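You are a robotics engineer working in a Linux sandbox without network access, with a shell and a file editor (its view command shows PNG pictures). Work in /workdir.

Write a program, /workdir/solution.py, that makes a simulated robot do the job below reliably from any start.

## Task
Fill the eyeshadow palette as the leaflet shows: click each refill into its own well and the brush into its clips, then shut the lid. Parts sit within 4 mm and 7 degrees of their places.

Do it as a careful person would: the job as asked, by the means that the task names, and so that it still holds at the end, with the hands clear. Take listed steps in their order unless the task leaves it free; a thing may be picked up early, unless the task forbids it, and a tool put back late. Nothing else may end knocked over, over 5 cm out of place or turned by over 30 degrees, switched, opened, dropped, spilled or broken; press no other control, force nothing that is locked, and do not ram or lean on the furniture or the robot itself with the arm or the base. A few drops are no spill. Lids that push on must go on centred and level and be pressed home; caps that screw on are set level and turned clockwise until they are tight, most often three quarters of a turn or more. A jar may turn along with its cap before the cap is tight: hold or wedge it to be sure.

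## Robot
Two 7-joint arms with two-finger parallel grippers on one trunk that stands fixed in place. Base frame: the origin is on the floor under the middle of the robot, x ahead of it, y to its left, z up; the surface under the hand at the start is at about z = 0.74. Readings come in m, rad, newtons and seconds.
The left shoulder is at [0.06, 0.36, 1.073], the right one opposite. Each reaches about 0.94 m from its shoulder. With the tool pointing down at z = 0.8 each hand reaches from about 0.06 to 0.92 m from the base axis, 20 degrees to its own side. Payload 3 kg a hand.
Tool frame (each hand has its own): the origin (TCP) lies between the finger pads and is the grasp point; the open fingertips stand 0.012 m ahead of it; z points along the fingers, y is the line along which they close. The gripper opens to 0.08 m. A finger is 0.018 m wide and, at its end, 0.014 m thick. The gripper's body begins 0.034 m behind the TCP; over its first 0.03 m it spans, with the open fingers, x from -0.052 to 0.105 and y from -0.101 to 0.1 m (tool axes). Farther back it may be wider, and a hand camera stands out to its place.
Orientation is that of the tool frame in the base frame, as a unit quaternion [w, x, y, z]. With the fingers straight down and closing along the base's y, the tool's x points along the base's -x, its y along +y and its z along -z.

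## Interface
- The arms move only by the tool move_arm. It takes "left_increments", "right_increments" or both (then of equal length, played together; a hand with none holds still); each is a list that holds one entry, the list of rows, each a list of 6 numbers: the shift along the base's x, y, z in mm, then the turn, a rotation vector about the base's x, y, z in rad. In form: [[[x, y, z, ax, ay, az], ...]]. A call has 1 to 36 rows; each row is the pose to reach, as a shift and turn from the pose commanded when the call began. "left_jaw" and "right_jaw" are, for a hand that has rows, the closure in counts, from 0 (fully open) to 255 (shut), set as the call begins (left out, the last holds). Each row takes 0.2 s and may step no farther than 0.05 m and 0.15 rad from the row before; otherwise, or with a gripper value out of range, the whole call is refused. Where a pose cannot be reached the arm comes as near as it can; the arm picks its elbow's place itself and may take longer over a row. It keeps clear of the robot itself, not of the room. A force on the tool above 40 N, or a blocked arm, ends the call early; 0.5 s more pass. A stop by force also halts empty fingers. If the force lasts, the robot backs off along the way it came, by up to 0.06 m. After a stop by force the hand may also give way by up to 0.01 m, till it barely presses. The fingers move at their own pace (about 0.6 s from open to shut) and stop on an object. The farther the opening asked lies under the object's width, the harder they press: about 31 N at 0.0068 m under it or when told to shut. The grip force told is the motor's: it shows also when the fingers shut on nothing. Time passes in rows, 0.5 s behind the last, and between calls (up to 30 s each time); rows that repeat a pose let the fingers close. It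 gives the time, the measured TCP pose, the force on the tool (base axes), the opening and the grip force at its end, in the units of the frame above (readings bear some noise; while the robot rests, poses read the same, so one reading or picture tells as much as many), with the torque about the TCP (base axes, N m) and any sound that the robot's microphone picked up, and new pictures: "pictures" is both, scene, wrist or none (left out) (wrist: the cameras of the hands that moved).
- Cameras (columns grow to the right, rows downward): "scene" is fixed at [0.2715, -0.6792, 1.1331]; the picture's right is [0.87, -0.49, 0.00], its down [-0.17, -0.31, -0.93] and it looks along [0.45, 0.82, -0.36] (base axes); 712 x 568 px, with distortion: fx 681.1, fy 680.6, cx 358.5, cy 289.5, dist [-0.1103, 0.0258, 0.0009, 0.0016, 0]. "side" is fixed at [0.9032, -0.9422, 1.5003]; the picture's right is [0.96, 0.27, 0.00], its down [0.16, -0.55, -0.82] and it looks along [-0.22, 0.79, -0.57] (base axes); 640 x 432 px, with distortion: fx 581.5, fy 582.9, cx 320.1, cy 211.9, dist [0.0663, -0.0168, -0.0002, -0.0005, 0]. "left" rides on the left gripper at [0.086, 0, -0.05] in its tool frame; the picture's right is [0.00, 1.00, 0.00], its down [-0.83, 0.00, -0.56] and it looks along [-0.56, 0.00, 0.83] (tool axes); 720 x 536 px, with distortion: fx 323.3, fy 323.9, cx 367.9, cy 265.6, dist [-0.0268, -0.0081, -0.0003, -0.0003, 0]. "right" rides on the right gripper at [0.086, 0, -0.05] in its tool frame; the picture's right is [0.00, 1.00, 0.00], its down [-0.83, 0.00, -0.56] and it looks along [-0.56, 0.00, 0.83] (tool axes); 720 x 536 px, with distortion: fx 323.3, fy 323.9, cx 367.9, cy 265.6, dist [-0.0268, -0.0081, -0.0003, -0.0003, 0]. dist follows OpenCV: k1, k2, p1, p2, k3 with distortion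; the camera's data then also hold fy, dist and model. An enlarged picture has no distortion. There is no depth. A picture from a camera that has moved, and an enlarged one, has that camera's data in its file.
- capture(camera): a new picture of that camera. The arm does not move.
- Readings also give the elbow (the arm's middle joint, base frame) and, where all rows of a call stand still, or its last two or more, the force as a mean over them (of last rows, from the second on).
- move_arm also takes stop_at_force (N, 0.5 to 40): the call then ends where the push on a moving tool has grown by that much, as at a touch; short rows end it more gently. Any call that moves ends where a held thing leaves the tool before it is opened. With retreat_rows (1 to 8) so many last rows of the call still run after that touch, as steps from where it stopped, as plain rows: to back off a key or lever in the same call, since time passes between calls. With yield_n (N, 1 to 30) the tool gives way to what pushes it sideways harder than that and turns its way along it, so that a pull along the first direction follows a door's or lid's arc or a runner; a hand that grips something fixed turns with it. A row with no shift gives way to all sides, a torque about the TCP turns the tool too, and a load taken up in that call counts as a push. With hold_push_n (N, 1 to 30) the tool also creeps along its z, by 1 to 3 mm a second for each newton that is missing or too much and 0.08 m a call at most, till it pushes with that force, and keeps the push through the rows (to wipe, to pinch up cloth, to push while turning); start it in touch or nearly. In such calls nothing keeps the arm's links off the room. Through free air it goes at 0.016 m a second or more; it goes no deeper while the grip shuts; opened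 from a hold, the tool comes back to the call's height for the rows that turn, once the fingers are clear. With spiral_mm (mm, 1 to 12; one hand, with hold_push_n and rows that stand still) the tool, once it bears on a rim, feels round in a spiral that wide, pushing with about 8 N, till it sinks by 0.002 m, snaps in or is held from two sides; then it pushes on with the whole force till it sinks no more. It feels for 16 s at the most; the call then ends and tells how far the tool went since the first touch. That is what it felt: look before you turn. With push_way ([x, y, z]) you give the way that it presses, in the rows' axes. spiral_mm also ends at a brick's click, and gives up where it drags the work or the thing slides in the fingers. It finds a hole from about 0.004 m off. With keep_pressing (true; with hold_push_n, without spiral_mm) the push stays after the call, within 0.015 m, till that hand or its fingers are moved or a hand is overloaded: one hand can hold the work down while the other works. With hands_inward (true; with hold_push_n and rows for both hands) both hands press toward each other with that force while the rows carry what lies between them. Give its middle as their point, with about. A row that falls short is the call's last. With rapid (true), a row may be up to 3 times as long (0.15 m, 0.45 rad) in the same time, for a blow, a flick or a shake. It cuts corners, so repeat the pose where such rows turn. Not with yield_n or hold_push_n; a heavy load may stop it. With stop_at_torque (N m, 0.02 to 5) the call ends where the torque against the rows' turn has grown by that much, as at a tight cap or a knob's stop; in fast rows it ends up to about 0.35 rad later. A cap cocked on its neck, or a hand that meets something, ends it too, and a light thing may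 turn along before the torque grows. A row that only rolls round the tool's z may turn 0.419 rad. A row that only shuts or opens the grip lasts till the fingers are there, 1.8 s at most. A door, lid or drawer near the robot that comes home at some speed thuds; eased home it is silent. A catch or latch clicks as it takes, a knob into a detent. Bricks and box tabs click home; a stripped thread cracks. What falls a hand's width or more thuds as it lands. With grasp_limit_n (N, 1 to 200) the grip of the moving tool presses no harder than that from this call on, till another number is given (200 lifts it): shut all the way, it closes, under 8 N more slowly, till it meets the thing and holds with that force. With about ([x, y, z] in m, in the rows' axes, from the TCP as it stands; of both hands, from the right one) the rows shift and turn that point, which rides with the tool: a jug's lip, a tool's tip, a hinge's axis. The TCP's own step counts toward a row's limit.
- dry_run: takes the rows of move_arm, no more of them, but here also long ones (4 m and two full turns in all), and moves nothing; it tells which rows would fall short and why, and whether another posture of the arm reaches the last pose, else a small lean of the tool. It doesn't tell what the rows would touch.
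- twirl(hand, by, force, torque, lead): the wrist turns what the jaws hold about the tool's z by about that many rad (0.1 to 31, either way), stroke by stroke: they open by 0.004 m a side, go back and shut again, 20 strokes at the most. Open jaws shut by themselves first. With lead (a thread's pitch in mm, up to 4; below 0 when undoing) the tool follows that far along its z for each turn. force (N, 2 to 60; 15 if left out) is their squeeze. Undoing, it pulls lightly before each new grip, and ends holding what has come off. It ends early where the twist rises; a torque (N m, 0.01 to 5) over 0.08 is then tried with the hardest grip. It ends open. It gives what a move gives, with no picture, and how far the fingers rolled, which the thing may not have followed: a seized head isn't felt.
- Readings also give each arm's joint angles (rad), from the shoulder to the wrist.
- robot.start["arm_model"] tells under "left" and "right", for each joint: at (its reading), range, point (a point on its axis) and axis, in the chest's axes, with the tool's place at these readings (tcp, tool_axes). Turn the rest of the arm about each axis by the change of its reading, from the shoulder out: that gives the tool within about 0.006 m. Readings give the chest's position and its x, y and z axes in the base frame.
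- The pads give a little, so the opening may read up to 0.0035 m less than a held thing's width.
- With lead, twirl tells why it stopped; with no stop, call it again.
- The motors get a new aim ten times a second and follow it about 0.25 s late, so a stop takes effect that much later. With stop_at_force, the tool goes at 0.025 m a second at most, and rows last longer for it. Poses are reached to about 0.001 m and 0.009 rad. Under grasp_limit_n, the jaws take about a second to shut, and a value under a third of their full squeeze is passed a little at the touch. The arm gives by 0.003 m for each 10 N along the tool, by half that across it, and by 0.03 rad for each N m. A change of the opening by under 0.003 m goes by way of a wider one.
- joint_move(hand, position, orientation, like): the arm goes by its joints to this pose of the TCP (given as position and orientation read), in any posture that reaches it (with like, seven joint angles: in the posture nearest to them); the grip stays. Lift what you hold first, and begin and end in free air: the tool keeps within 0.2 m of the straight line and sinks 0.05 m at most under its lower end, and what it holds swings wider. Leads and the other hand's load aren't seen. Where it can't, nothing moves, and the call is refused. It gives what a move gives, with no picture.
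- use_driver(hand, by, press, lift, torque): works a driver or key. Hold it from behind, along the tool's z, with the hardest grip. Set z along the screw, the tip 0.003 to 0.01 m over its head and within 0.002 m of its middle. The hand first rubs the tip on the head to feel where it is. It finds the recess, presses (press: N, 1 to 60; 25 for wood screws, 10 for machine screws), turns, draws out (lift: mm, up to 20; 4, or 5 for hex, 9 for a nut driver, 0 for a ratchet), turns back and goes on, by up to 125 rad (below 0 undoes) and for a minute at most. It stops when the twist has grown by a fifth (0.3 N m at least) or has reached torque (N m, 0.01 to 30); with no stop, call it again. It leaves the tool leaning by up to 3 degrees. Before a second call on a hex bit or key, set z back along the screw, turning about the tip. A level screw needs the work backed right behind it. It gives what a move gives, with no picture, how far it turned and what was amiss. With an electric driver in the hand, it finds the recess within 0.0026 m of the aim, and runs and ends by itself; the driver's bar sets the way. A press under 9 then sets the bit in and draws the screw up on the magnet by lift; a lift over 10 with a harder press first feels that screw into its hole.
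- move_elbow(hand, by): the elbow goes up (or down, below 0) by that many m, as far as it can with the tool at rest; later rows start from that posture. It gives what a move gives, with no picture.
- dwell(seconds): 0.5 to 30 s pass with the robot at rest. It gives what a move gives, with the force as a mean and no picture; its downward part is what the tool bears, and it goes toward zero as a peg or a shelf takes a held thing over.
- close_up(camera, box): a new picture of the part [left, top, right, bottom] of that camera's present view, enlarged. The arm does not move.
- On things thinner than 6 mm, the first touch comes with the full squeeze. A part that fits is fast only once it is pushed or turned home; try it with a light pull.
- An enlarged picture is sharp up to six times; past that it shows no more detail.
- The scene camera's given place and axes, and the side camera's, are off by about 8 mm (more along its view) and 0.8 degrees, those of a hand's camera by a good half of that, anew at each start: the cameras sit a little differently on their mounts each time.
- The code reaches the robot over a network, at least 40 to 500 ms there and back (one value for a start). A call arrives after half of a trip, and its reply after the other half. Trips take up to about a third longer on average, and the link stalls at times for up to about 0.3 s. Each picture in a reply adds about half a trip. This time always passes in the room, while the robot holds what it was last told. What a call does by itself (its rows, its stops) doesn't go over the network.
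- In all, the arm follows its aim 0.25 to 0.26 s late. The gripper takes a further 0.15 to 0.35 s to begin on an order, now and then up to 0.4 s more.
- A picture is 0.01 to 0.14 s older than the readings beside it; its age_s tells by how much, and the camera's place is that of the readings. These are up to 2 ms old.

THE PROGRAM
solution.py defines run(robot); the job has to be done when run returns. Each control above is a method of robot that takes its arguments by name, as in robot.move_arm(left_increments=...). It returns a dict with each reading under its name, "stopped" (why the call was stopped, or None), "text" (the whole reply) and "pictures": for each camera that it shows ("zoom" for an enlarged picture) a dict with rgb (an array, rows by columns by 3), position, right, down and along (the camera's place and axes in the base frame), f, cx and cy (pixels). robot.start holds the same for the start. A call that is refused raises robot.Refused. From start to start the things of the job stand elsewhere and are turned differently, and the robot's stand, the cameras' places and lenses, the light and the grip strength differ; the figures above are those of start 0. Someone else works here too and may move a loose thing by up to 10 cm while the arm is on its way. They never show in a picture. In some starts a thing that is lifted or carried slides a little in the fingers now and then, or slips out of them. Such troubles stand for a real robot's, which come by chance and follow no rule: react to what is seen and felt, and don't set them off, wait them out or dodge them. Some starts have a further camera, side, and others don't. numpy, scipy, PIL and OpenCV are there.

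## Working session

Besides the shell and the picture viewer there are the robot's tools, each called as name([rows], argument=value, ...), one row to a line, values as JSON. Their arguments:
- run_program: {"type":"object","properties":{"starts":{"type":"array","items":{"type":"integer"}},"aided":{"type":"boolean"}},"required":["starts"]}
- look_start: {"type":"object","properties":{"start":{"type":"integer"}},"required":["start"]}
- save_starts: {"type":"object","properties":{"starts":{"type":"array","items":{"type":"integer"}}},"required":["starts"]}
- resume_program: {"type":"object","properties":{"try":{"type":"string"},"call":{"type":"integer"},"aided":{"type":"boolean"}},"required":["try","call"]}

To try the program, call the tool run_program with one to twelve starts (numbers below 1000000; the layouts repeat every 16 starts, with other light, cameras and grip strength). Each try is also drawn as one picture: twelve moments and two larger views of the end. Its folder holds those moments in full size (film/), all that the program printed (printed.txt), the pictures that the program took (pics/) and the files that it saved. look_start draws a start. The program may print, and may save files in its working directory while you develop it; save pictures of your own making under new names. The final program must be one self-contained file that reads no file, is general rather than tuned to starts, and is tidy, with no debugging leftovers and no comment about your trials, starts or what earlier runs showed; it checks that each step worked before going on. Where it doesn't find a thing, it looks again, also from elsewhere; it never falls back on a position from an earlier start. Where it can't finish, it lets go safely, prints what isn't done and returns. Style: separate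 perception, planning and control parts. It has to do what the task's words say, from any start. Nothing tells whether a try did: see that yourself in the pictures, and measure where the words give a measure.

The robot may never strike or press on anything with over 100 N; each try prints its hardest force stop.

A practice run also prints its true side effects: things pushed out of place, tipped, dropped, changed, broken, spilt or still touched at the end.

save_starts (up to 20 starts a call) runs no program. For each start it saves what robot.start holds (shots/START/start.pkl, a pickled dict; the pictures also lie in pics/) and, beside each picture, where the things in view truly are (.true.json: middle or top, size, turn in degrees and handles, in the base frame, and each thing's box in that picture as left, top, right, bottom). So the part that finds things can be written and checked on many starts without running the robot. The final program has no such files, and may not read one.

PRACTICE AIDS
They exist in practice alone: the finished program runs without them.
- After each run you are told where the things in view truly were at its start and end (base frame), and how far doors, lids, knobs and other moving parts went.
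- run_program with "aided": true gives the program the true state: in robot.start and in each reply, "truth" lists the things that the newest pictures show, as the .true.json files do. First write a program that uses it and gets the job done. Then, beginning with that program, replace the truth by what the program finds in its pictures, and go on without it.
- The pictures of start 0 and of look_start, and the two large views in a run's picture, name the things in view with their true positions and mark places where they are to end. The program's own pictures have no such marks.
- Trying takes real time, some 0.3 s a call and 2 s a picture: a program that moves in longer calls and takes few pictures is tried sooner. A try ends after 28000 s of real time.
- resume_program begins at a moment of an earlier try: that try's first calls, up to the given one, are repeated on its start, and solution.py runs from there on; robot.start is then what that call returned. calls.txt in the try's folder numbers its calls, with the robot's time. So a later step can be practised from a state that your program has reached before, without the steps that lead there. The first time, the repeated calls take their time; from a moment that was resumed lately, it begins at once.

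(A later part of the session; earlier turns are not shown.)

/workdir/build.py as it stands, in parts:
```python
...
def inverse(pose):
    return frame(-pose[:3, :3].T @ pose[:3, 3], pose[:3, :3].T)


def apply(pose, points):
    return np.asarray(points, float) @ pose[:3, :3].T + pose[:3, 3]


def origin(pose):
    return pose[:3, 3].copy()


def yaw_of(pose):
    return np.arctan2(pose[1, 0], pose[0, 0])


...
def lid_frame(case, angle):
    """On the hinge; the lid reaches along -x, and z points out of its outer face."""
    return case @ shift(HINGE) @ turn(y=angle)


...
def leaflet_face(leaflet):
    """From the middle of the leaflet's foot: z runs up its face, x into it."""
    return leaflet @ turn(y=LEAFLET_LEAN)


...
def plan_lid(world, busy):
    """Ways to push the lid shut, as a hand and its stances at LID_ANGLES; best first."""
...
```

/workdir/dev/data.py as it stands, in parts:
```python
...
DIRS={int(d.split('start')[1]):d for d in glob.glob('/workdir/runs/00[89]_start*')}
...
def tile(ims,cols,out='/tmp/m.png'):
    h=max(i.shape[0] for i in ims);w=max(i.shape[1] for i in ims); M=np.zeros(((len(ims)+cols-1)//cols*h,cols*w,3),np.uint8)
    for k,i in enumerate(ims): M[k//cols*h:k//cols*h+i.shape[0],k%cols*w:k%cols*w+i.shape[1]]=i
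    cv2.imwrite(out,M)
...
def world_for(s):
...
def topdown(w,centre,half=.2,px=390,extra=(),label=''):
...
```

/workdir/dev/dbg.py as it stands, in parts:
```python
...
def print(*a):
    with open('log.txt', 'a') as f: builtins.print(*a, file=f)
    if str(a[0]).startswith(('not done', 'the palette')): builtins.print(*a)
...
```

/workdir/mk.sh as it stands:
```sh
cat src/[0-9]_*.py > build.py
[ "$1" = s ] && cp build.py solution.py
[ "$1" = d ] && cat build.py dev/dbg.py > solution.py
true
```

```bash
cd /workdir; cat src/1_perception.py
```

```text
# ======================================================================================
# Perception.  A thing is first spotted in views of the table warped as if seen from
# above; then its edges are fitted in enlarged pictures.
# ======================================================================================

# A tint is log(red / green), log(blue / green), log(green), against the white of the case.
TINTS = {"purple": (0.24, 0.59, -1.1), "pink": (0.545, 0.23, -0.65), "cream": (0.025, -0.205, -0.3),
         "teal": (-0.93, 0.0, -0.6), "brown": (0.345, -0.275, -1.3), "orange": (0.54, -0.71, -0.9),
         "mat": (0.0, -0.01, -0.75)}
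MAP_STEP = 2 * MM
MAP_X, MAP_Y = np.arange(0.33, 1.05, MAP_STEP), np.arange(-0.58, 0.68, MAP_STEP)

Edges = namedtuple("Edges", "points along outward response weight", defaults=[1.0])


class Camera:
    """What has been learnt of a hand's camera: how it sits on its mount, and its colour cast."""

    def __init__(self):
        self.mount = np.eye(4)
        self.white = np.zeros(3, np.float32)


class View:
    """A picture without distortion, with its camera and the boxes of the hand in front of it."""

    def __init__(self, picture, camera, hand_boxes):
        self.lens = np.array([[picture["f"], 0, picture["cx"]],
                              [0, picture.get("fy", picture["f"]), picture["cy"]], [0, 0, 1]])
        rgb = np.asarray(picture["rgb"])
        if picture.get("dist") is not None:
            rgb = cv2.undistort(rgb, self.lens, np.asarray(picture["dist"], float))
        logs = np.log(cv2.GaussianBlur(rgb.astype(np.float32), (0, 0), 0.7) + 3)
        self.raw = np.dstack([logs[..., 0] - logs[..., 1], logs[..., 2] - logs[..., 1], logs[..., 1]])
        axes = np.array([picture["right"], picture["down"], picture["along"]]).T
        self.told = frame(picture["position"], Rotation.from_matrix(axes).as_matrix())
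        self.camera, self.hand_boxes = camera, hand_boxes

    @property
    def pose(self):
        return self.told @ self.camera.mount

    @property
    def tints(self):
        return self.raw - self.camera.white

    def pixels(self, points_in_camera):
        scaled = points_in_camera @ self.lens.T
        return scaled[..., :2] / np.maximum(scaled[..., 2:], 1e-6)

    def project(self, points):
        return self.pixels(apply(inverse(self.pose), points))

    def pixels_per_metre(self, point):
        return self.lens[0, 0] / max(apply(inverse(self.pose), point)[2], 0.02)

    def ray(self, pixel):
        return self.pose[:3, :3] @ unit(np.linalg.solve(self.lens, [*pixel, 1.0]))

    def shows(self, points, screens=()):
        pixels = self.project(points)
        inside = ((pixels > 3) & (pixels < np.array(self.raw.shape[1::-1]) - 4)).all(-1)
        return inside & ~blocked(origin(self.pose), points, [*self.hand_boxes, *screens])

    def tints_at(self, points, screens=()):
        """The tints at a grid of points; NaN where the view does not show them."""
        values = sample(self.tints, self.project(points))
        values[~self.shows(points, screens)] = np.nan
        return values


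def sample(image, pixels):
    grid = pixels.astype(np.float32).reshape(-1, pixels.shape[-2], 2)
    values = cv2.remap(image, grid, None, cv2.INTER_LINEAR, borderMode=cv2.BORDER_REPLICATE)
    return values.reshape(pixels.shape[:-1] + image.shape[2:])


def tint_distance(tints, name):
    """How many usual spreads the tints lie from a thing's own."""
    own = np.array(TINTS[name], np.float32)
    spread = (np.array([0.03, 0.05, 0.45]) + np.array([0.09, 0.13, 0]) * np.abs(own)).astype(np.float32)
    return length((tints - own) / spread)


def likeness(tints, name):
    return np.exp(-0.5 * tint_distance(tints, name) ** 2)


def brightness(tints):
    return tints[..., 2]


def whiteness(tints):
    return 2 * tints[..., 1] - tints[..., 0] + tints[..., 2]


def warmth(tints):
    return tints[..., 0] - tints[..., 1]


def grid_on(pose, half, count=9):
    x, y = np.meshgrid(*(np.linspace(-h, h, count) for h in half[:2]))
    return apply(pose, np.dstack([x, y, 0 * x]))


# ---- spotting ------------------------------------------------------------------------

class Overview:
    """Views of the table warped onto a level plane at about the height of the things on it."""

    def __init__(self, views, table, screens=()):
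        self.views, self.table, self.screens = views, table, screens
        x, y = np.meshgrid(MAP_X, MAP_Y)
        points = np.dstack([x, y, np.full_like(x, table + 0.011)])
        self.layers = np.array([view.tints_at(points, screens) for view in views])

    def map(self, feature):
        """A feature of the tints, averaged over the views that show each place."""
        layers = feature(self.layers)
        shown = np.isfinite(layers).sum(0)
        merged = np.nansum(layers, 0) / np.maximum(shown, 1)
        merged[shown == 0] = np.median(merged[shown > 0])
        return merged.astype(np.float32)


def stencil(pattern, yaw, radius):
    """A pattern, given as a function of a thing's own x and y in mm, as a turned kernel."""
    steps = np.arange(-int(radius / MAP_STEP), int(radius / MAP_STEP) + 1) * MAP_STEP / MM
    x, y = np.meshgrid(steps, steps)
    cos, sin = np.cos(yaw), np.sin(yaw)
    return np.asarray(pattern(cos * x + sin * y, cos * y - sin * x), np.float32)


def mean_under(image, pattern, yaw, radius):
    kernel = stencil(pattern, yaw, radius)
    return cv2.filter2D(image, -1, kernel / kernel.sum(), borderType=cv2.BORDER_REPLICATE)


def within(x, y, half_x, half_y):
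    return (np.abs(x) < half_x) & (np.abs(y) < half_y)


def best_spots(score_at, yaws, height, count, apart, least):
    """The poses with the highest scores, given a map of scores for each yaw."""
    best = np.full((len(MAP_Y), len(MAP_X)), -np.inf)
    best_yaw = np.zeros_like(best)
    for yaw in yaws:
        score = score_at(yaw)
        best_yaw[score > best] = yaw
        best = np.maximum(best, score)
    spots = []
    while len(spots) < count and best.max() > least:
        row, column = np.unravel_index(best.argmax(), best.shape)
        spots.append(level(MAP_X[column], MAP_Y[row], height, best_yaw[row, column]))
        best[np.hypot(MAP_X - MAP_X[column], (MAP_Y - MAP_Y[row])[:, None]) < apart] = -np.inf
    return spots


def plate_contrast(image, yaw, half_x, half_y):
    """How much a rectangle stands out from its surroundings, mostly on its weakest side."""
    radius = np.hypot(half_x + 12, half_y + 12) * MM
    steps = []
    for sign in (-1, 1):
        for side in (lambda x, y, at: within(sign * x - half_x - at, y, 4, half_y),
                     lambda x, y, at: within(x, sign * y - half_y - at, half_x, 4)):
            inner = stencil(lambda x, y: side(x, y, -5), yaw, radius)
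            outer = stencil(lambda x, y: side(x, y, 5), yaw, radius)
            steps.append(cv2.filter2D(image, -1, inner / inner.sum() - outer / outer.sum()))
    return 0.7 * np.min(steps, 0) + 0.3 * np.mean(steps, 0)


def spot_case(overview):
    """Likely poses of the case, each of which may still be half a turn off."""
    image = overview.map(whiteness)
    return best_spots(lambda yaw: plate_contrast(image, yaw, *CASE_HALF / MM),
                      np.arange(0, 180, 5) * DEG, overview.table + CASE_HEIGHT, 3, 0.06, 0.1)


def spot_refill(overview, name):
    image = overview.map(lambda tints: likeness(tints, name))
    inner = mean_under(image, lambda x, y: np.hypot(x, y) < 13, 0, 0.04)
    around = mean_under(image, lambda x, y: np.abs(np.hypot(x, y) - 34) < 5, 0, 0.04)
    return best_spots(lambda _: inner - 1.5 * around, [0], overview.table + 0.01, 3, 0.04, 0.08)


def spot_brush(overview):
    """Likely poses of the brush: a dark bar with copper at both ends."""
    light = overview.map(brightness)
    red = overview.map(lambda tints: np.clip(tints[..., 0], 0, 0.35))

    def score_at(yaw):
        def mean(image, x0, y0, half_x):
            return mean_under(image, lambda x, y: within(x - x0, y - y0, half_x, 3), yaw, 0.05)
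        flanks = np.minimum(mean(light, 0, -12, 30), mean(light, 0, 12, 30))
        ends = np.minimum(mean(red, -40, 0, 7), mean(red, 40, 0, 7))
        return np.minimum(flanks - mean(light, 0, 0, 30), 4 * (ends - mean(red, 0, 0, 26)))

    return best_spots(score_at, np.arange(0, 180, 6) * DEG, overview.table + 0.01, 3, 0.05, 0.1)


# ---- fitting edges -------------------------------------------------------------------

def step_in(feature, inside):
    """The response to an edge inside which a feature is higher (inside = 1) or lower (-1)."""
    def response(profiles, _):
        values = np.exp(feature(profiles))
        return inside * (np.roll(values, 2, 1) - np.roll(values, -2, 1)) / values.mean(1, keepdims=True)
    return response


def line_on(own):
    """The response to the first thin line of another colour, going outward over a ground of this tint."""
    def response(profiles, steps_per_mm):
        hue, other = length((profiles - own)[..., :2]), length((profiles - own) * [1, 1, 0.25])
        lines = cv2.morphologyEx(other, cv2.MORPH_TOPHAT, np.ones((1, int(1.6 * steps_per_mm) | 1), np.uint8))
        lines = cv2.GaussianBlur(lines, (31, 1), 0.25 * steps_per_mm)
        inward = range(int(1.1 * steps_per_mm) + 1, int(2.4 * steps_per_mm) + 2)
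        ground = np.mean([np.roll(hue, k, 1) for k in inward], 0) / (0.2 * length(own[:2]) + 0.02)
        earlier = np.max([np.roll(lines, k, 1) for k in inward], 0) / 0.02
        return 0.17 * lines / (lines + 0.05) / (1 + ground ** 4 + earlier ** 4)
    return response


def border_of(own):
    """The response to the border of a patch of this tint against any other colour."""
    def response(profiles, steps_per_mm):
        rgb = np.exp(profiles[..., 2:] + profiles * [1, 1, 0])
        steps = (np.roll(rgb, 2, 1) - np.roll(rgb, -2, 1)) / rgb.mean((1, 2), keepdims=True)
        other = length((profiles - own) * [1, 1, 0.08])
        near = range(2, int(steps_per_mm) + 3)
        inside, outside = (np.min([np.roll(other, side * k, 1) for k in near], 0) for side in (1, -1))
        return length(steps - 0.7 * steps.mean(2, keepdims=True)) * np.clip(outside / (inside + 0.02) - 1, 0, 1)
    return response


def rectangle_edges(pose, half, response, count=9, share=0.8):
    outward = np.repeat([[1, 0, 0], [0, 1, 0], [-1, 0, 0], [0, -1, 0]], count, 0)
    along = np.cross(UP, outward)
    offsets = np.tile(np.linspace(-share, share, count), 4)[:, None]
    points = (outward + along * offsets) * np.array([half[0], half[1], 0])
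    return Edges(apply(pose, points), along @ pose[:3, :3].T, outward @ pose[:3, :3].T, response)


def some_edges(edges, keep):
    return edges._replace(points=edges.points[keep], along=edges.along[keep], outward=edges.outward[keep])


def shown_edges(edges, view, pose, screens=()):
    return some_edges(edges, view.shows(apply(pose, edges.points), screens))


def find_marks(view, tints, in_camera, edges, reach):
    """Looks across each edge for its place in the picture: the model's points, the pixels found,
    the direction across the edge in weighted m per pixel, and whether there was a clear edge."""
    points = apply(in_camera, edges.points)
    pixels = view.pixels(points)
    along = unit(view.pixels(apply(in_camera, edges.points + edges.along * 1e-4)) - pixels)
    across = along[:, ::-1] * [1, -1]
    outward = view.pixels(apply(in_camera, edges.points + edges.outward * 1e-4)) - pixels
    across *= np.where((across * outward).sum(1) < 0, -1, 1)[:, None]
    scale = view.lens[0, 0] / np.maximum(points[:, 2], 0.02)
    step = max(0.1 * MM, 0.6 / scale.mean())
    margin = int(2.4 * MM / step) + 4
    offsets = np.arange(-int(reach / step) - margin, int(reach / step) + margin + 1) * step
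    line = pixels[:, None] + (across * scale[:, None])[:, None] * offsets[:, None]
    profiles = np.mean([sample(tints, line + (along * scale[:, None] * side * 3 * step)[:, None])
                        for side in range(-2, 3)], 0)
    response = edges.response(profiles, MM / step)[:, margin - 1:1 - margin]
    offsets = offsets[margin - 1:1 - margin]
    best = (response * (1 - 0.4 * (offsets / reach) ** 2))[:, 1:-1].argmax(1) + 1
    before, peak, after = (response[np.arange(len(best)), best + k] for k in (-1, 0, 1))
    fine = np.clip(0.5 * (before - after) / np.minimum(before - 2 * peak + after, -1e-9), -1, 1)
    found = pixels + across * (scale * (offsets[best] + fine * step))[:, None]
    return edges.points, found, edges.weight * across / scale[:, None], peak > 0.035


def fit_edges(views, in_camera, edges_in, spread, reaches, tolerance=0.3 * MM):
    """Finds the numbers x, each about 0 within its spread, for which a thing at in_camera(x, view)
    has the edges_in(x, view) where the views show them.  Also gives the share that agrees."""
    x, spread, agreeing = np.zeros(len(spread)), np.array(spread, float), 0.0
    tints = [view.tints for view in views]

    def misses(numbers):
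        return np.concatenate([((view.pixels(apply(in_camera(numbers, view), points)) - found) * across).sum(1)
                               for view, (points, found, across, _) in marks])

    for reach in reaches:
        marks = [(view, find_marks(view, image, in_camera(x, view), edges, reach))
                 for view, image in zip(views, tints) for edges in edges_in(x, view) if len(edges.points)]
        if not marks:
            return x, 0.0
        clear = np.concatenate([mark[3] for _, mark in marks])
        for softness in (reach, reach / 3, reach / 6):
            miss = misses(x)
            slope = np.array([misses(x + nudge) - miss for nudge in np.eye(len(x)) * 1e-6]).T / 1e-6
            weights = clear / (1 + (miss / softness) ** 2) ** 2 / max(tolerance, reach / 4) ** 2
            x = x - np.linalg.solve((slope.T * weights) @ slope + np.diag(spread ** -2),
                                    (slope.T * weights) @ miss + x / spread ** 2)
        agreeing = (clear & (np.abs(misses(x)) < tolerance)).sum() / max(len(clear), 12)
    return x, agreeing


def fit_pose(views, guess, edges_at, spread, reaches, tolerance=0.3 * MM):
    """fit_edges for a pose near a guess; the spread is in mm and degrees, in the thing's own axes."""
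    x, agreeing = fit_edges(views, lambda x, view: inverse(view.pose) @ guess @ twist(x),
                            lambda x, view: edges_at(view, guess @ twist(x)),
                            np.array(spread) * np.repeat([MM, DEG], 3), np.array(reaches) * MM, tolerance)
    return guess @ twist(x), agreeing


# ---- the case ------------------------------------------------------------------------

def case_edges(view, case, filled, screens=()):
    """The rims of the empty wells and the outline of the case's top, as far as they show."""
    screens = [*screens, *grown(case_boxes(case)[1:], MM)]
    screens += [Box(case @ seat_of(name), part_box(name).half + 2 * MM) for name in filled]
    rims = [rectangle_edges(shift(*seat_of(name)[:2, 3]), [WELL_HALF] * 2, step_in(brightness, -1), 7)
            for name in WELLS if name not in filled]
    outline = rectangle_edges(np.eye(4), CASE_HALF, step_in(whiteness, 1), 12)
    return [shown_edges(edges, view, case, screens) for edges in (*rims, outline)]


def fit_case(views, guess, filled, screens=(), rough=False):
    """The pose of the case near a guess, and the share of its edges that agree."""
    def edges_at(view, pose):
        return case_edges(view, pose, filled, screens)

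    if rough:
        return fit_pose(views, guess, edges_at, [10, 10, 5, 0.01, 0.01, 6], [14, 9, 5, 3, 1.5], 0.6 * MM)
    return fit_pose(views, guess, edges_at, [3, 3, 1, 0.1, 0.1, 2], [4, 2, 1, 0.7])


def orient_case(view, spot, filled):
    """The best fit of the case over its quarter turns about a spot."""
    return max((fit_case([view], spot @ turn(z=k * np.pi / 2), filled, rough=True) for k in range(4)),
               key=lambda fit: fit[1])


def calibrate(views, guess):
    """Fits the case and a camera's mount to its views of the empty case from several sides, and
    takes the camera's white from them.  Gives the case's pose and the share of edges that agree."""
    camera = views[0].camera

    def in_camera(x, view):
        return inverse(view.pose @ twist(x[4:])) @ guess @ level(*x[:4])

    x, agreeing = fit_edges(views, in_camera,
                            lambda x, view: case_edges(view, view.pose @ in_camera(x, view), ())[:-1],
                            [0.01, 0.01, 0.004, 0.05] + [0.008] * 3 + [0.015] * 3,
                            np.array([14, 9, 5, 3, 1.5, 1, 0.7]) * MM)
    case = guess @ level(*x[:4])
    if agreeing > 0.6:
        camera.mount = camera.mount @ twist(x[4:])
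        bar = grid_on(case @ shift(9 * MM), (4 * MM, 60 * MM))
        tints = np.array([view.tints_at(bar) for view in views]).reshape(-1, 3)
        camera.white = camera.white + np.nanmedian(tints, 0)
    return case, agreeing


# ---- the refills ---------------------------------------------------------------------

RING_MARKS = 9


def ring_edges(eye, own):
    """The silver ring on a refill's top, but for a side that merges with the outline from this eye."""
    ring = rectangle_edges(shift(z=REFILL_HALF[2]), [RING_HALF] * 2, line_on(own), RING_MARKS, 0.85)
    sight = eye - ring.points
    return some_edges(ring, (sight[:, 2] > 0.02) & (sight[:, 2] > -0.8 * (sight * ring.outward).sum(1)))


def outline_edges(eye, own):
    """The outline of a refill, a box with rounded edges, from an eye in its frame."""
    core, axes, marks = REFILL_HALF - REFILL_ROUNDING, np.eye(3), []
    for (i, j, k), a, b in itertools.product(((0, 1, 2), (1, 2, 0), (2, 0, 1)), (-1, 1), (-1, 1)):
        if (a * eye[j] > core[j]) != (b * eye[k] > core[k]):
            middle = a * core[j] * axes[j] + b * core[k] * axes[k]
            outward = unit(np.cross(axes[i], eye - middle))
            outward *= np.sign(outward @ middle)
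            marks += [(middle + REFILL_ROUNDING * outward + share * core[i] * axes[i], axes[i], outward)
                      for share in np.linspace(-0.8, 0.8, 2 if i == 2 else 4)]
    return Edges(*np.array(marks).transpose(1, 0, 2), border_of(own), 0.35)


def corners_of(outline):
    """The four corners of an outline that is about a quadrilateral, clockwise in the picture."""
    first = outline[length(outline - outline.mean(0)).argmax()]
    third = outline[length(outline - first).argmax()]
    aside = (outline - first) @ ((third - first)[::-1] * [1, -1])
    return np.array([first, outline[aside.argmax()], third, outline[aside.argmin()]], float)


def faces_near(view, name, point, roughest):
    """The corners of the smooth patches of a refill's colour, the nearest to a point first."""
    per_mm = view.pixels_per_metre(point) * MM
    tints = cv2.GaussianBlur(view.tints, (0, 0), 0.2 * per_mm)
    disc = cv2.getStructuringElement(cv2.MORPH_ELLIPSE, (int(1.2 * per_mm) | 1,) * 2)
    roughness = length(cv2.morphologyEx(tints, cv2.MORPH_GRADIENT, disc) * [1, 1, 0.5])
    mask = ((tint_distance(tints, name) < 4) & (roughness < roughest)).astype(np.uint8)
    mask = cv2.morphologyEx(mask, cv2.MORPH_OPEN, disc, iterations=2)
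    faces = [corners_of(outline[:, 0]) for outline in cv2.findContours(mask, cv2.RETR_LIST, cv2.CHAIN_APPROX_NONE)[0]
             if 11 < np.sqrt(cv2.contourArea(outline)) / per_mm < 36]
    return sorted(faces, key=lambda corners: length(corners.mean(0) - view.project(point)))[:3]


def poses_from_face(view, corners, face, half):
    """The two poses at which a refill shows these corners of a face, given in its own frame."""
    model = np.array([(-1, 1, 0), (1, 1, 0), (1, -1, 0), (-1, -1, 0)]) * [*half, 0]
    _, turns, shifts, _ = cv2.solvePnPGeneric(model, corners, view.lens, None, flags=cv2.SOLVEPNP_IPPE)
    return [view.pose @ twist(np.r_[moved[:, 0], turned[:, 0]]) @ inverse(face) for turned, moved in zip(turns, shifts)]


def refill_guesses(view, name, near, upright):
    """Rough poses of a refill near a pose, from a face that is taken for its top or else its underside."""
    face, half = (turn(), 12 * MM) if upright else (turn(x=np.pi), 14 * MM)
    if upright == (near[:3, 2] @ (origin(view.pose) - origin(near)) > 0):
        yield near
    for roughest in (0.09, 0.05, 0.16):
        for corners in faces_near(view, name, origin(near), roughest):
            yield from (pose for pose in poses_from_face(view, corners, face @ shift(z=REFILL_HALF[2]), (half, half))
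                        if length(origin(pose) - origin(near)) < 0.08)


def fit_refill_from(view, name, guess, screens):
    """Fits a refill to its ring, or to its outline too where some of the ring is out of sight.
    Gives a merit, from 0 for a fit that is just good enough to 1, and the pose."""
    face = guess @ shift(z=REFILL_HALF[2] * np.sign(apply(inverse(guess), origin(view.pose))[2]))
    own = np.median(sample(view.tints, view.project(grid_on(face, (0.01, 0.01)))), (0, 1))

    def edges_at(_, pose):
        eye = apply(inverse(pose), origin(view.pose))
        ring, outline = (shown_edges(edges(eye, own), view, pose, screens) for edges in (ring_edges, outline_edges))
        return [ring] if len(ring.points) == 4 * RING_MARKS else [ring, outline]

    if tint_distance(own, name) > 4:
        return -1.0, guess
    pose, agreeing = fit_pose([view], guess, edges_at, [8, 8, 8, 15, 15, 10], [2.5, 1.5, 0.8, 0.5], 0.22 * MM)
    needed = {0: 0.89, 4 * RING_MARKS: 0.85}.get(len(edges_at(view, pose)[0].points), 0.8)
    return (agreeing - needed) / (1 - needed), pose


def fit_refill(view, name, near, screens=()):
    """The pose of a refill that lies near a pose, however it is turned; None if it isn't seen."""
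    for upright in (True, False):
        best = 0.0, None
        for guess in refill_guesses(view, name, near, upright):
            best = max(best, fit_refill_from(view, name, guess, screens), key=lambda fit: fit[0])
            if best[0] > 0.6:
                break
        if best[1] is not None:
            break
    return best[1]


# ---- the brush -----------------------------------------------------------------------

def unlike_handle(tints):
    """Low on the black handle; a shadow on wood is as dark, but warmer."""
    return brightness(tints) + 2 * np.clip(warmth(tints), 0, 0.5)


def brush_facing(view, brush):
    """The direction, across the brush and in its frame, in which it faces a view."""
    return unit(apply(inverse(brush), origin(view.pose)) * [0, 1, 1])


def brush_edges(view, brush):
    """The rims of the two ferrules, and the handle's sides unless they face its own shadow."""
    axis, facing = np.array([1.0, 0, 0]), brush_facing(view, brush)
    sideways = np.cross(axis, facing)
    places = np.linspace(-0.9, 0.9, 16)[:, None] * HANDLE_HALF * axis
    sides = [Edges(places + outward * BRUSH_RADIUS, np.tile(axis, (16, 1)), np.tile(outward, (16, 1)),
                   step_in(unlike_handle, -1))
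             for outward in (sideways, -sideways) if brush[2, :3] @ outward > -0.25]
    angles = np.tile(np.linspace(-0.7, 0.7, 7), 2)[:, None]
    radial = np.cos(angles) * facing + np.sin(angles) * sideways
    ends = np.repeat([axis, -axis], 7, 0)
    rims = Edges(ends * HANDLE_HALF + radial * BRUSH_RADIUS, np.cross(axis, radial), ends,
                 step_in(lambda tints: 2 * tints[..., 0] + 0.3 * tints[..., 2], -1))
    return [shown_edges(edges, view, brush) for edges in (*sides, rims)]


def brush_probes(view, brush):
    """Rows of points in the brush's frame: on the handle, beside it, on its ends and on the ferrules."""
    facing = brush_facing(view, brush)
    sideways = np.cross([1, 0, 0], facing)
    handle, end, ferrule = np.linspace(-27, 27, 9), np.linspace(23, 30.5, 9), np.linspace(33, 40, 9)
    rows = [(handle, 3 * sideways), (handle, -3 * sideways), (handle, 8 * sideways), (handle, -8 * sideways),
            (end, 5 * facing), (-end, 5 * facing), (ferrule, 5 * facing), (-ferrule, 5 * facing)]
    return np.array([np.outer(places, [1, 0, 0]) + offset for places, offset in rows]) * MM


def copper_contrast(redness):
    """How much redder than the handle's end the duller ferrule is, from the redness along brush_probes."""
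    return (redness[..., 6:] - redness[..., 4:6]).min(-1)


def brush_guess(view, near, slopes=(0, -9, 9)):
    """The pose near another at which a view best shows a black bar between copper ends."""
    nudges = np.array(list(itertools.product(np.arange(-24, 25, 2), np.arange(-18, 19, 1.5), [0]))) * MM
    image = cv2.GaussianBlur(np.dstack([unlike_handle(view.tints), view.tints[..., 0]]), (0, 0),
                             0.7 * MM * view.pixels_per_metre(origin(near)))
    scored = []
    for yaw, slope in itertools.product(np.arange(-16, 17, 2) * DEG, np.array(slopes) * DEG):
        pose = near @ turn(z=yaw) @ turn(y=slope)
        points = brush_probes(view, pose).reshape(-1, 3) + nudges[:, None]
        light, red = sample(image, view.project(apply(pose, points))).reshape(-1, 8, 9, 2).mean(2).transpose(2, 0, 1)
        scores = light[:, 2:4].min(1) - light[:, :2].max(1) + 6 * copper_contrast(red) - abs(slope)
        scored.append((scores.max(), pose @ shift(*nudges[scores.argmax()])))
    return max(scored, key=lambda entry: entry[0])[1]


def fit_brush(views, near):
    """The pose of the brush near another; None if it isn't seen.  A single view tells little of its
    height, which is then taken to be about that of `near`."""
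    spread = [5, 5, 7, 0.01, 8, 4] if len(views) > 1 else [4, 3, 1, 0.01, 3, 3]
    best = 0.7, None
    for slopes in (None, [0], [-9, 9]):
        guess = near if slopes is None else brush_guess(views[0], near, slopes)
        pose, agreeing = fit_pose(views, guess, brush_edges, spread, [6, 4, 2.5, 1.5, 1][len(views) == 1:], 0.8 * MM)
        red = np.array([sample(view.tints, view.project(apply(pose, brush_probes(view, pose)))) for view in views])
        if agreeing > best[0] and copper_contrast(red[..., 0].mean(2)).max() > 0.12:
            best = agreeing, pose
        if best[0] > 0.9:
            break
    return best[1]


# ---- the boards, the leaflet and the wall --------------------------------------------

MAT_HALF = BOARD_HALF - 8 * MM


def find_leaflet(overview):
    """The pose of the middle of the leaflet's foot, with x pointing behind it; None if none is seen."""
    image = overview.map(whiteness)

    def score_at(yaw):
        def mean(x0, y0, half_x, half_y):
            return mean_under(image, lambda x, y: within(x - x0, y - y0, half_x, half_y), yaw, 0.25)
        front = [mean(9, y, 6, 50) - mean(-9, y, 6, 50) for y in (-150, -50, 50, 150)]
        ends = [mean(15, side * 195, 12, 10) - mean(15, side * 230, 12, 10) for side in (-1, 1)]
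        return np.mean(front, 0) + np.min(front, 0) + np.min(ends, 0)

    def edges_at(view, pose):
        face = leaflet_face(np.eye(4)) @ shift(z=LEAFLET_SLOPE / 2) @ turn(y=-np.pi / 2)
        edges = rectangle_edges(face, (LEAFLET_SLOPE / 2, LEAFLET_HALF_WIDTH), step_in(whiteness, 1), 24, 0.95)
        return [shown_edges(some_edges(edges, edges.points[:, 2] < 0.13), view, pose)]

    for spot in best_spots(score_at, np.arange(-21, 22, 3) * DEG, overview.table, 1, 0.1, 0.3):
        return fit_pose(overview.views, spot, edges_at, [12, 8, 0.01, 0.01, 0.01, 3], [18, 12, 8, 5, 3], 2 * MM)[0]
    return None


def find_wall(overview):
    """The y at which the table ends against the wall on the left; the nearest likely y if that isn't seen."""
    x, y = np.meshgrid(np.arange(0.45, 0.6, 0.004), np.arange(NEAREST_WALL - 0.02, 0.78, 0.002))
    points = np.dstack([x, y, np.full_like(x, overview.table)])
    profile = np.ma.masked_invalid([warmth(view.tints_at(points)) for view in overview.views]).mean((0, 2))
    steps = (profile[:-6] - profile[6:]).filled(0)
    return y[steps.argmax() + 3, 0] if steps.max() > 0.2 else NEAREST_WALL


def find_boards(overview):
    """The boxes of the grey boards, and of the cradles that stand on one of them."""
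    image = overview.map(lambda tints: likeness(tints, "mat"))

    def score_at(yaw):
        inside = mean_under(image, lambda x, y: within(x, y, *MAT_HALF / MM), yaw, 0.135)
        around = mean_under(image, lambda x, y: within(x, y, *MAT_HALF / MM + 10) & ~within(x, y, *MAT_HALF / MM), yaw, 0.135)
        return inside - around

    def edges_at(view, pose):
        return [shown_edges(rectangle_edges(np.eye(4), MAT_HALF, step_in(warmth, -1), 14), view, pose, overview.screens)]

    boxes = []
    for spot in best_spots(score_at, np.arange(0, 180, 4) * DEG, overview.table + BOARD_HEIGHT, 2, 0.14, 0.45):
        board = fit_pose(overview.views, spot, edges_at, [5, 5, 0.01, 0.01, 0.01, 3], [8, 5, 3], 2 * MM)[0]
        boxes.append(box((-100, 100), (-75, 75), (-9, 0), board))
        for side in (-1, 1):
            cradles = [box((x - 4, x + 4), (side * 27, side * 50), (0, 11), board) for x in (-28, 28)]
            places = [(apply(cradle.pose, np.outer(np.arange(-6, 7, 3) * MM, [0, 1, 0]))[:, :2]
                       - [MAP_X[0], MAP_Y[0]]) / MAP_STEP for cradle in cradles]
            if sample(image, np.array(places)).mean(1).max() < 0.45:
                boxes += cradles
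    return boxes
```

```bash
cd /workdir; cat dev/data.py; cat /tmp/t9.py; cat dev/lg.sh; cat dev/ed.py; ls runs
```

```text
import pickle,glob,numpy as np,sys,os
sys.path.insert(0,'/workdir')
np.set_printoptions(precision=3,suppress=True,linewidth=170)
DIRS={int(d.split('start')[1]):d for d in glob.glob('/workdir/runs/00[89]_start*')}
def load(f): return pickle.load(open(f,'rb'))
def files(s,pat): return sorted(glob.glob(f'{DIRS[s]}/v*{pat}*.pkl'))
def truth(s): return load(DIRS[s]+'/truth.pkl')
import build as S, cv2
def tool_of(d):
    r=d['reading'];h=d['hand'];q=r[h+'_orientation']
    return S.frame(r[h+'_position'],S.Rotation.from_quat([*q[1:],q[0]]).as_matrix()),r[h+'_grip_width']
def view(f,cams):
    d=load(f) if isinstance(f,str) else f; T,w=tool_of(d)
    v=S.View(d['pic'],cams[d['hand']],S.placed(T,S.grown(S.finger_boxes(w)+S.HAND_BOXES[:1],.004))); v.d=d; return v
def tcase(t): c=t['palette case']; return S.level(*c['centre'][:2],.754,np.radians(c['yaw']+90))
def diff(A,B): return np.r_[(A[:3,3]-B[:3,3])*1000,np.degrees(S.wrapped(S.yaw_of(A)-S.yaw_of(B)))]
def cams_for(s):
    f=f'/tmp/cams{s}.pkl'
    cams={h:S.Camera() for h in('left','right')}
    if os.path.exists(f):
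        m,case=load(f)
        for h in cams: cams[h].mount,cams[h].white=m[h]
        return cams,case
    vs=[view(g,cams) for g in files(s,'cal')]; case={}
    for h in cams:
        case[h],ag=S.calibrate([v for v in vs if v.d['hand']==h],tcase(truth(s)))
        if ag<.95: print('calib',s,h,ag)
    pickle.dump(({h:(c.mount,c.white) for h,c in cams.items()},case),open(f,'wb')); return cams,case
def draw(v,pts_list,crop=None,scale=1,gain=1.6):
    im=np.clip(v.d['pic']['rgb'][...,::-1]*gain,0,255).astype(np.uint8)
    if v.d['pic'].get('dist') is not None: im=cv2.undistort(im,v.lens,np.array(v.d['pic']['dist']))
    o=np.zeros(2)
    if crop is not None:
        c=v.project(crop[0]); r=int(crop[1]*v.pixels_per_metre(crop[0])); o=np.round(c)-r
        im=cv2.getRectSubPix(im,(2*r+1,2*r+1),tuple(np.round(c))); scale=crop[2]/(2*r+1)
    im=cv2.resize(im,None,fx=scale,fy=scale,interpolation=cv2.INTER_CUBIC)
    for pts,col in pts_list:
        for q in ((v.project(pts) if pts.shape[-1]==3 else pts)-o+.5)*scale-.5: cv2.circle(im,tuple(int(a*16) for a in q),20,col,-1,cv2.LINE_AA,4)
    return im
def tile(ims,cols,out='/tmp/m.png'):
    h=max(i.shape[0] for i in ims);w=max(i.shape[1] for i in ims); M=np.zeros(((len(ims)+cols-1)//cols*h,cols*w,3),np.uint8)
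    for k,i in enumerate(ims): M[k//cols*h:k//cols*h+i.shape[0],k%cols*w:k%cols*w+i.shape[1]]=i
    cv2.imwrite(out,M)
NAMES={n:('eyeshadow brush' if n=='brush' else n) for n in S.PARTS}
def world_for(s):
    "world from perception of the recorded views (brush from truth)"
    f=f'/tmp/world{s}.pkl'; w=S.World(); t=truth(s)
    L,B=load(f'/tmp/static{s}.pkl'); w.leaflet=L; w.boards=[S.Box(*b) for b in B]; w.case=tcase(t)
    if os.path.exists(f): w.loose=load(f); return w
    cams,case=cams_for(s)
    for n in S.WELLS:
        v=view(files(s,'zoom_'+n)[0],cams); c=np.array(v.d['truth'][n]['centre']); p=S.fit_refill(v,n,S.shift(*c)); p[:3,3]=c; w.loose[n]=p
    b=t['eyeshadow brush']; lo,hi=b['foot_top_z']; w.loose['brush']=S.level(*b['centre'],np.radians(b['yaw']))@S.shift(z=.0005 if hi<.753 else 0)
    if s in(28,29):
        for sl in(-4.5,4.5,-5.5,5.5):
            p=w.loose['brush']@S.turn(y=np.radians(sl)); ends=S.apply(p,[[-.056,0,0],[.056,0,0]]); top=ends[ends[:,2].argmax()]
            if min(S.length(S.origin(x.pose)-top) for x in w.boards)<min(S.length(S.origin(x.pose)-S.origin(p)) for x in w.boards): w.loose['brush']=p; break
    pickle.dump(w.loose,open(f,'wb')); return w
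def topdown(w,centre,half=.2,px=390,extra=(),label=''):
    im=np.full((px,px,3),255,np.uint8); k=px/2/half
    P=lambda p:np.c_[px/2-(p[:,1]-centre[1])*k,px/2-(p[:,0]-centre[0])*k].astype(np.int32)
    col={'purple':(160,50,110),'pink':(160,110,240),'cream':(150,200,200),'teal':(140,140,0),'brown':(30,50,100),'orange':(0,120,240),'brush':(0,0,0)}
    def bx(b,c,th=1): cv2.drawContours(im,[cv2.convexHull(P(S.apply(b.pose,S.CORNERS*b.half)))],0,c,th)
    for b in w.things(): bx(b,(90,90,90))
    for n,p in w.loose.items(): bx(S.Box(p,S.part_box(n).half),col[n],-1)
    for b in extra: bx(b,(0,0,255))
    cv2.putText(im,label,(3,14),0,.45,(0,0,200),1); return im
def dview(f):
    "view dumped by dbg.py -> (view, world, dict)"
    d=load(f); d['pic']['rgb']=cv2.imdecode(d['pic']['png'],1); cams={}
    for h,(m,w) in d['cams'].items(): cams[h]=S.Camera(); cams[h].mount=m; cams[h].white=w
    T,wd=tool_of(d); v=S.View(d['pic'],cams[d['hand']],S.placed(T,S.grown(S.finger_boxes(wd)+S.HAND_BOXES[:1],.005 if d['pic'].get('dist') is not None else .001))); v.d=d; v.tool=T
    w=S.World(); w.__dict__.update(d['world']); w.boards=[S.Box(*b) for b in w.boards]
    return v,w,d
def show(run,ns,cols=3,scale=.7,gain=1.4):
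    ims=[]
    for n in ns:
        v,w,d=dview(f'/workdir/runs/{run}/v{n:03d}.pkl'); im=draw(v,[],None,scale,gain); cv2.putText(im,str(n),(3,16),0,.55,(0,255,255),1); ims.append(im)
    tile(ims,cols)
if __name__=='__main__': show(sys.argv[1],list(map(int,sys.argv[2:])),3 if len(sys.argv)<9 else 4,.7 if len(sys.argv)<9 else .55)
import sys; sys.path.insert(0,'/workdir/dev')
from data import *
import time
def desc(o):
    g=S.inverse(o.grip); return f"{o.hand[0]}(p{np.degrees(np.arctan2(-g[0,2],-g[2,2])):.0f} c{o.cost:.1f})"
for s in (map(int,sys.argv[1:]) if sys.argv[1:] else sorted(DIRS)):
    w=world_for(s); o=f'{s}'; t0=time.time()
    o+=f' cal{[len(S.plan_calibration(w,h)) for h in S.HANDS]}'
    for n in S.PARTS:
        o+=f' {n[:3]}:'
        for k in range(3):
            tr=S.plan_transfer(w,n,'left')
            if tr is None: o+='NONE'; break
            o+=desc(tr.pick)
            end=tr.place or S.seat_options(w,n,tr.pick.hand,[tr.pick.grip])[0]
            path=S.plan_path(end.hand,S.backed(tr.pick.stance),S.backed(end.stance),.032,w.obstacles(n),S.Box(tr.pick.grip,S.part_box(n).half))
            o+='!nopath' if path is None else (f'h{max(p[2] for p in path):.2f}' if max(p[2] for p in path)>.83 else '')
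            if tr.place is None: break
            w.loose[n]=S.tools_at(tr.place.stance)[0]@tr.pick.grip; o+='>'
        w.loose.pop(n); w.seated.append(n)
    print(o,round(time.time()-t0),flush=True)
# sh dev/lg.sh RUNPREFIX : setbacks and outcome of each try
for d in runs/$1*; do echo "== $d $(grep -c '^done' $d/log.txt) done; $(tail -1 $d/printed.txt | cut -c1-120)"; grep -n -E "^setback|Traceback|Error|note|blocked" $d/log.txt | cut -c1-150 | head -${2:-12}; done
def sub(p,a,b,n=1):
    p={'g':'src/0_geometry.py','v':'src/1_perception.py','p':'src/2_planning.py','c':'src/3_control.py','j':'src/4_job.py','d':'dev/dbg.py'}.get(p,p)
    s=open(p).read(); assert s.count(a)>=1,(p,a); open(p,'w').write(s.replace(a,b) if n==0 else s.replace(a,b,n))
def between(p,a,b,new):
    p={'g':'src/0_geometry.py','v':'src/1_perception.py','p':'src/2_planning.py','c':'src/3_control.py','j':'src/4_job.py','d':'dev/dbg.py'}.get(p,p)
    s=open(p).read(); i=s.index(a); k=s.index(b,i+1) if b else len(s); open(p,'w').write(s[:i]+new+s[k:])
002_start1
003_start1
004_start1
005_start1
006_start1
007_start1
008_start16
008_start18
008_start19
008_start20
009_start17
009_start21
009_start22
009_start23
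009_start24
009_start25
009_start26
009_start27
009_start28
009_start29
009_start30
009_start31
010_start1
011_start21
012_start21
013_start21
014_start17
014_start21
014_start22
015_start21
015_start22
015_start24
015_start25
```

```bash
cd /workdir; sh mk.sh; cat > /tmp/l1.py <<'E'
import sys; sys.path.insert(0,'/workdir/dev')
from data import *
ims=[]
for s in sorted(DIRS):
    w=world_for(s)
    pl=S.plan_lid(w,'left')
    lid=S.lid_frame(w.case,S.LID_OPEN); cor=S.apply(lid,[[-S.LID_LENGTH,y,S.LID_THICKNESS] for y in(-.07,0,.07)])
    inl=S.apply(S.inverse(S.leaflet_face(w.leaflet)),cor)
    print(s,S.origin(w.case)[:2],round(np.degrees(S.yaw_of(w.case))),'leaf',S.origin(w.leaflet)[:2],'gap to face',(-inl[:,0]*1000).round(),len(pl))
    ims.append(topdown(w,(.72,.1),.42,390,label=f'{s} plans {len(pl)}'))
tile(ims,4)
E
python3 /tmp/l1.py
```

```text
16 [ 0.621 -0.036] -144 leaf [ 0.875 -0.031] gap to face [414. 378. 341.] 43
17 [ 0.649 -0.025] 0 leaf [ 0.8   -0.034] gap to face [54. 52. 49.] 0
18 [0.565 0.132] 48 leaf [0.815 0.1  ] gap to face [135. 180. 225.] 6
19 [0.603 0.156] -1 leaf [0.821 0.142] gap to face [113. 112. 111.] 6
20 [0.679 0.031] -108 leaf [0.818 0.01 ] gap to face [271. 211. 152.] 20
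21 [ 0.661 -0.056] 8 leaf [0.806 0.064] gap to face [37. 47. 56.] 0
22 [0.626 0.08 ] -167 leaf [0.823 0.058] gap to face [363. 348. 333.] 47
23 [0.631 0.095] 105 leaf [0.82  0.054] gap to face [192. 252. 312.] 8
24 [0.68  0.078] -171 leaf [0.815 0.044] gap to face [307. 295. 283.] 43
25 [0.708 0.015] -1 leaf [0.847 0.132] gap to face [29. 33. 37.] 0
26 [ 0.63  -0.009] 2 leaf [ 0.809 -0.066] gap to face [75. 76. 77.] 0
27 [0.547 0.043] -102 leaf [0.803 0.022] gap to face [369. 309. 249.] 19
28 [0.628 0.199] -69 leaf [0.801 0.216] gap to face [201. 144.  88.] 7
29 [ 0.682 -0.038] -96 leaf [ 0.926 -0.031] gap to face [340. 278. 216.] 7
30 [0.569 0.096] -116 leaf [0.826 0.07 ] gap to face [388. 332. 276.] 23
31 [0.706 0.085] 108 leaf [0.827 0.113] gap to face [134. 194. 253.] 7
```

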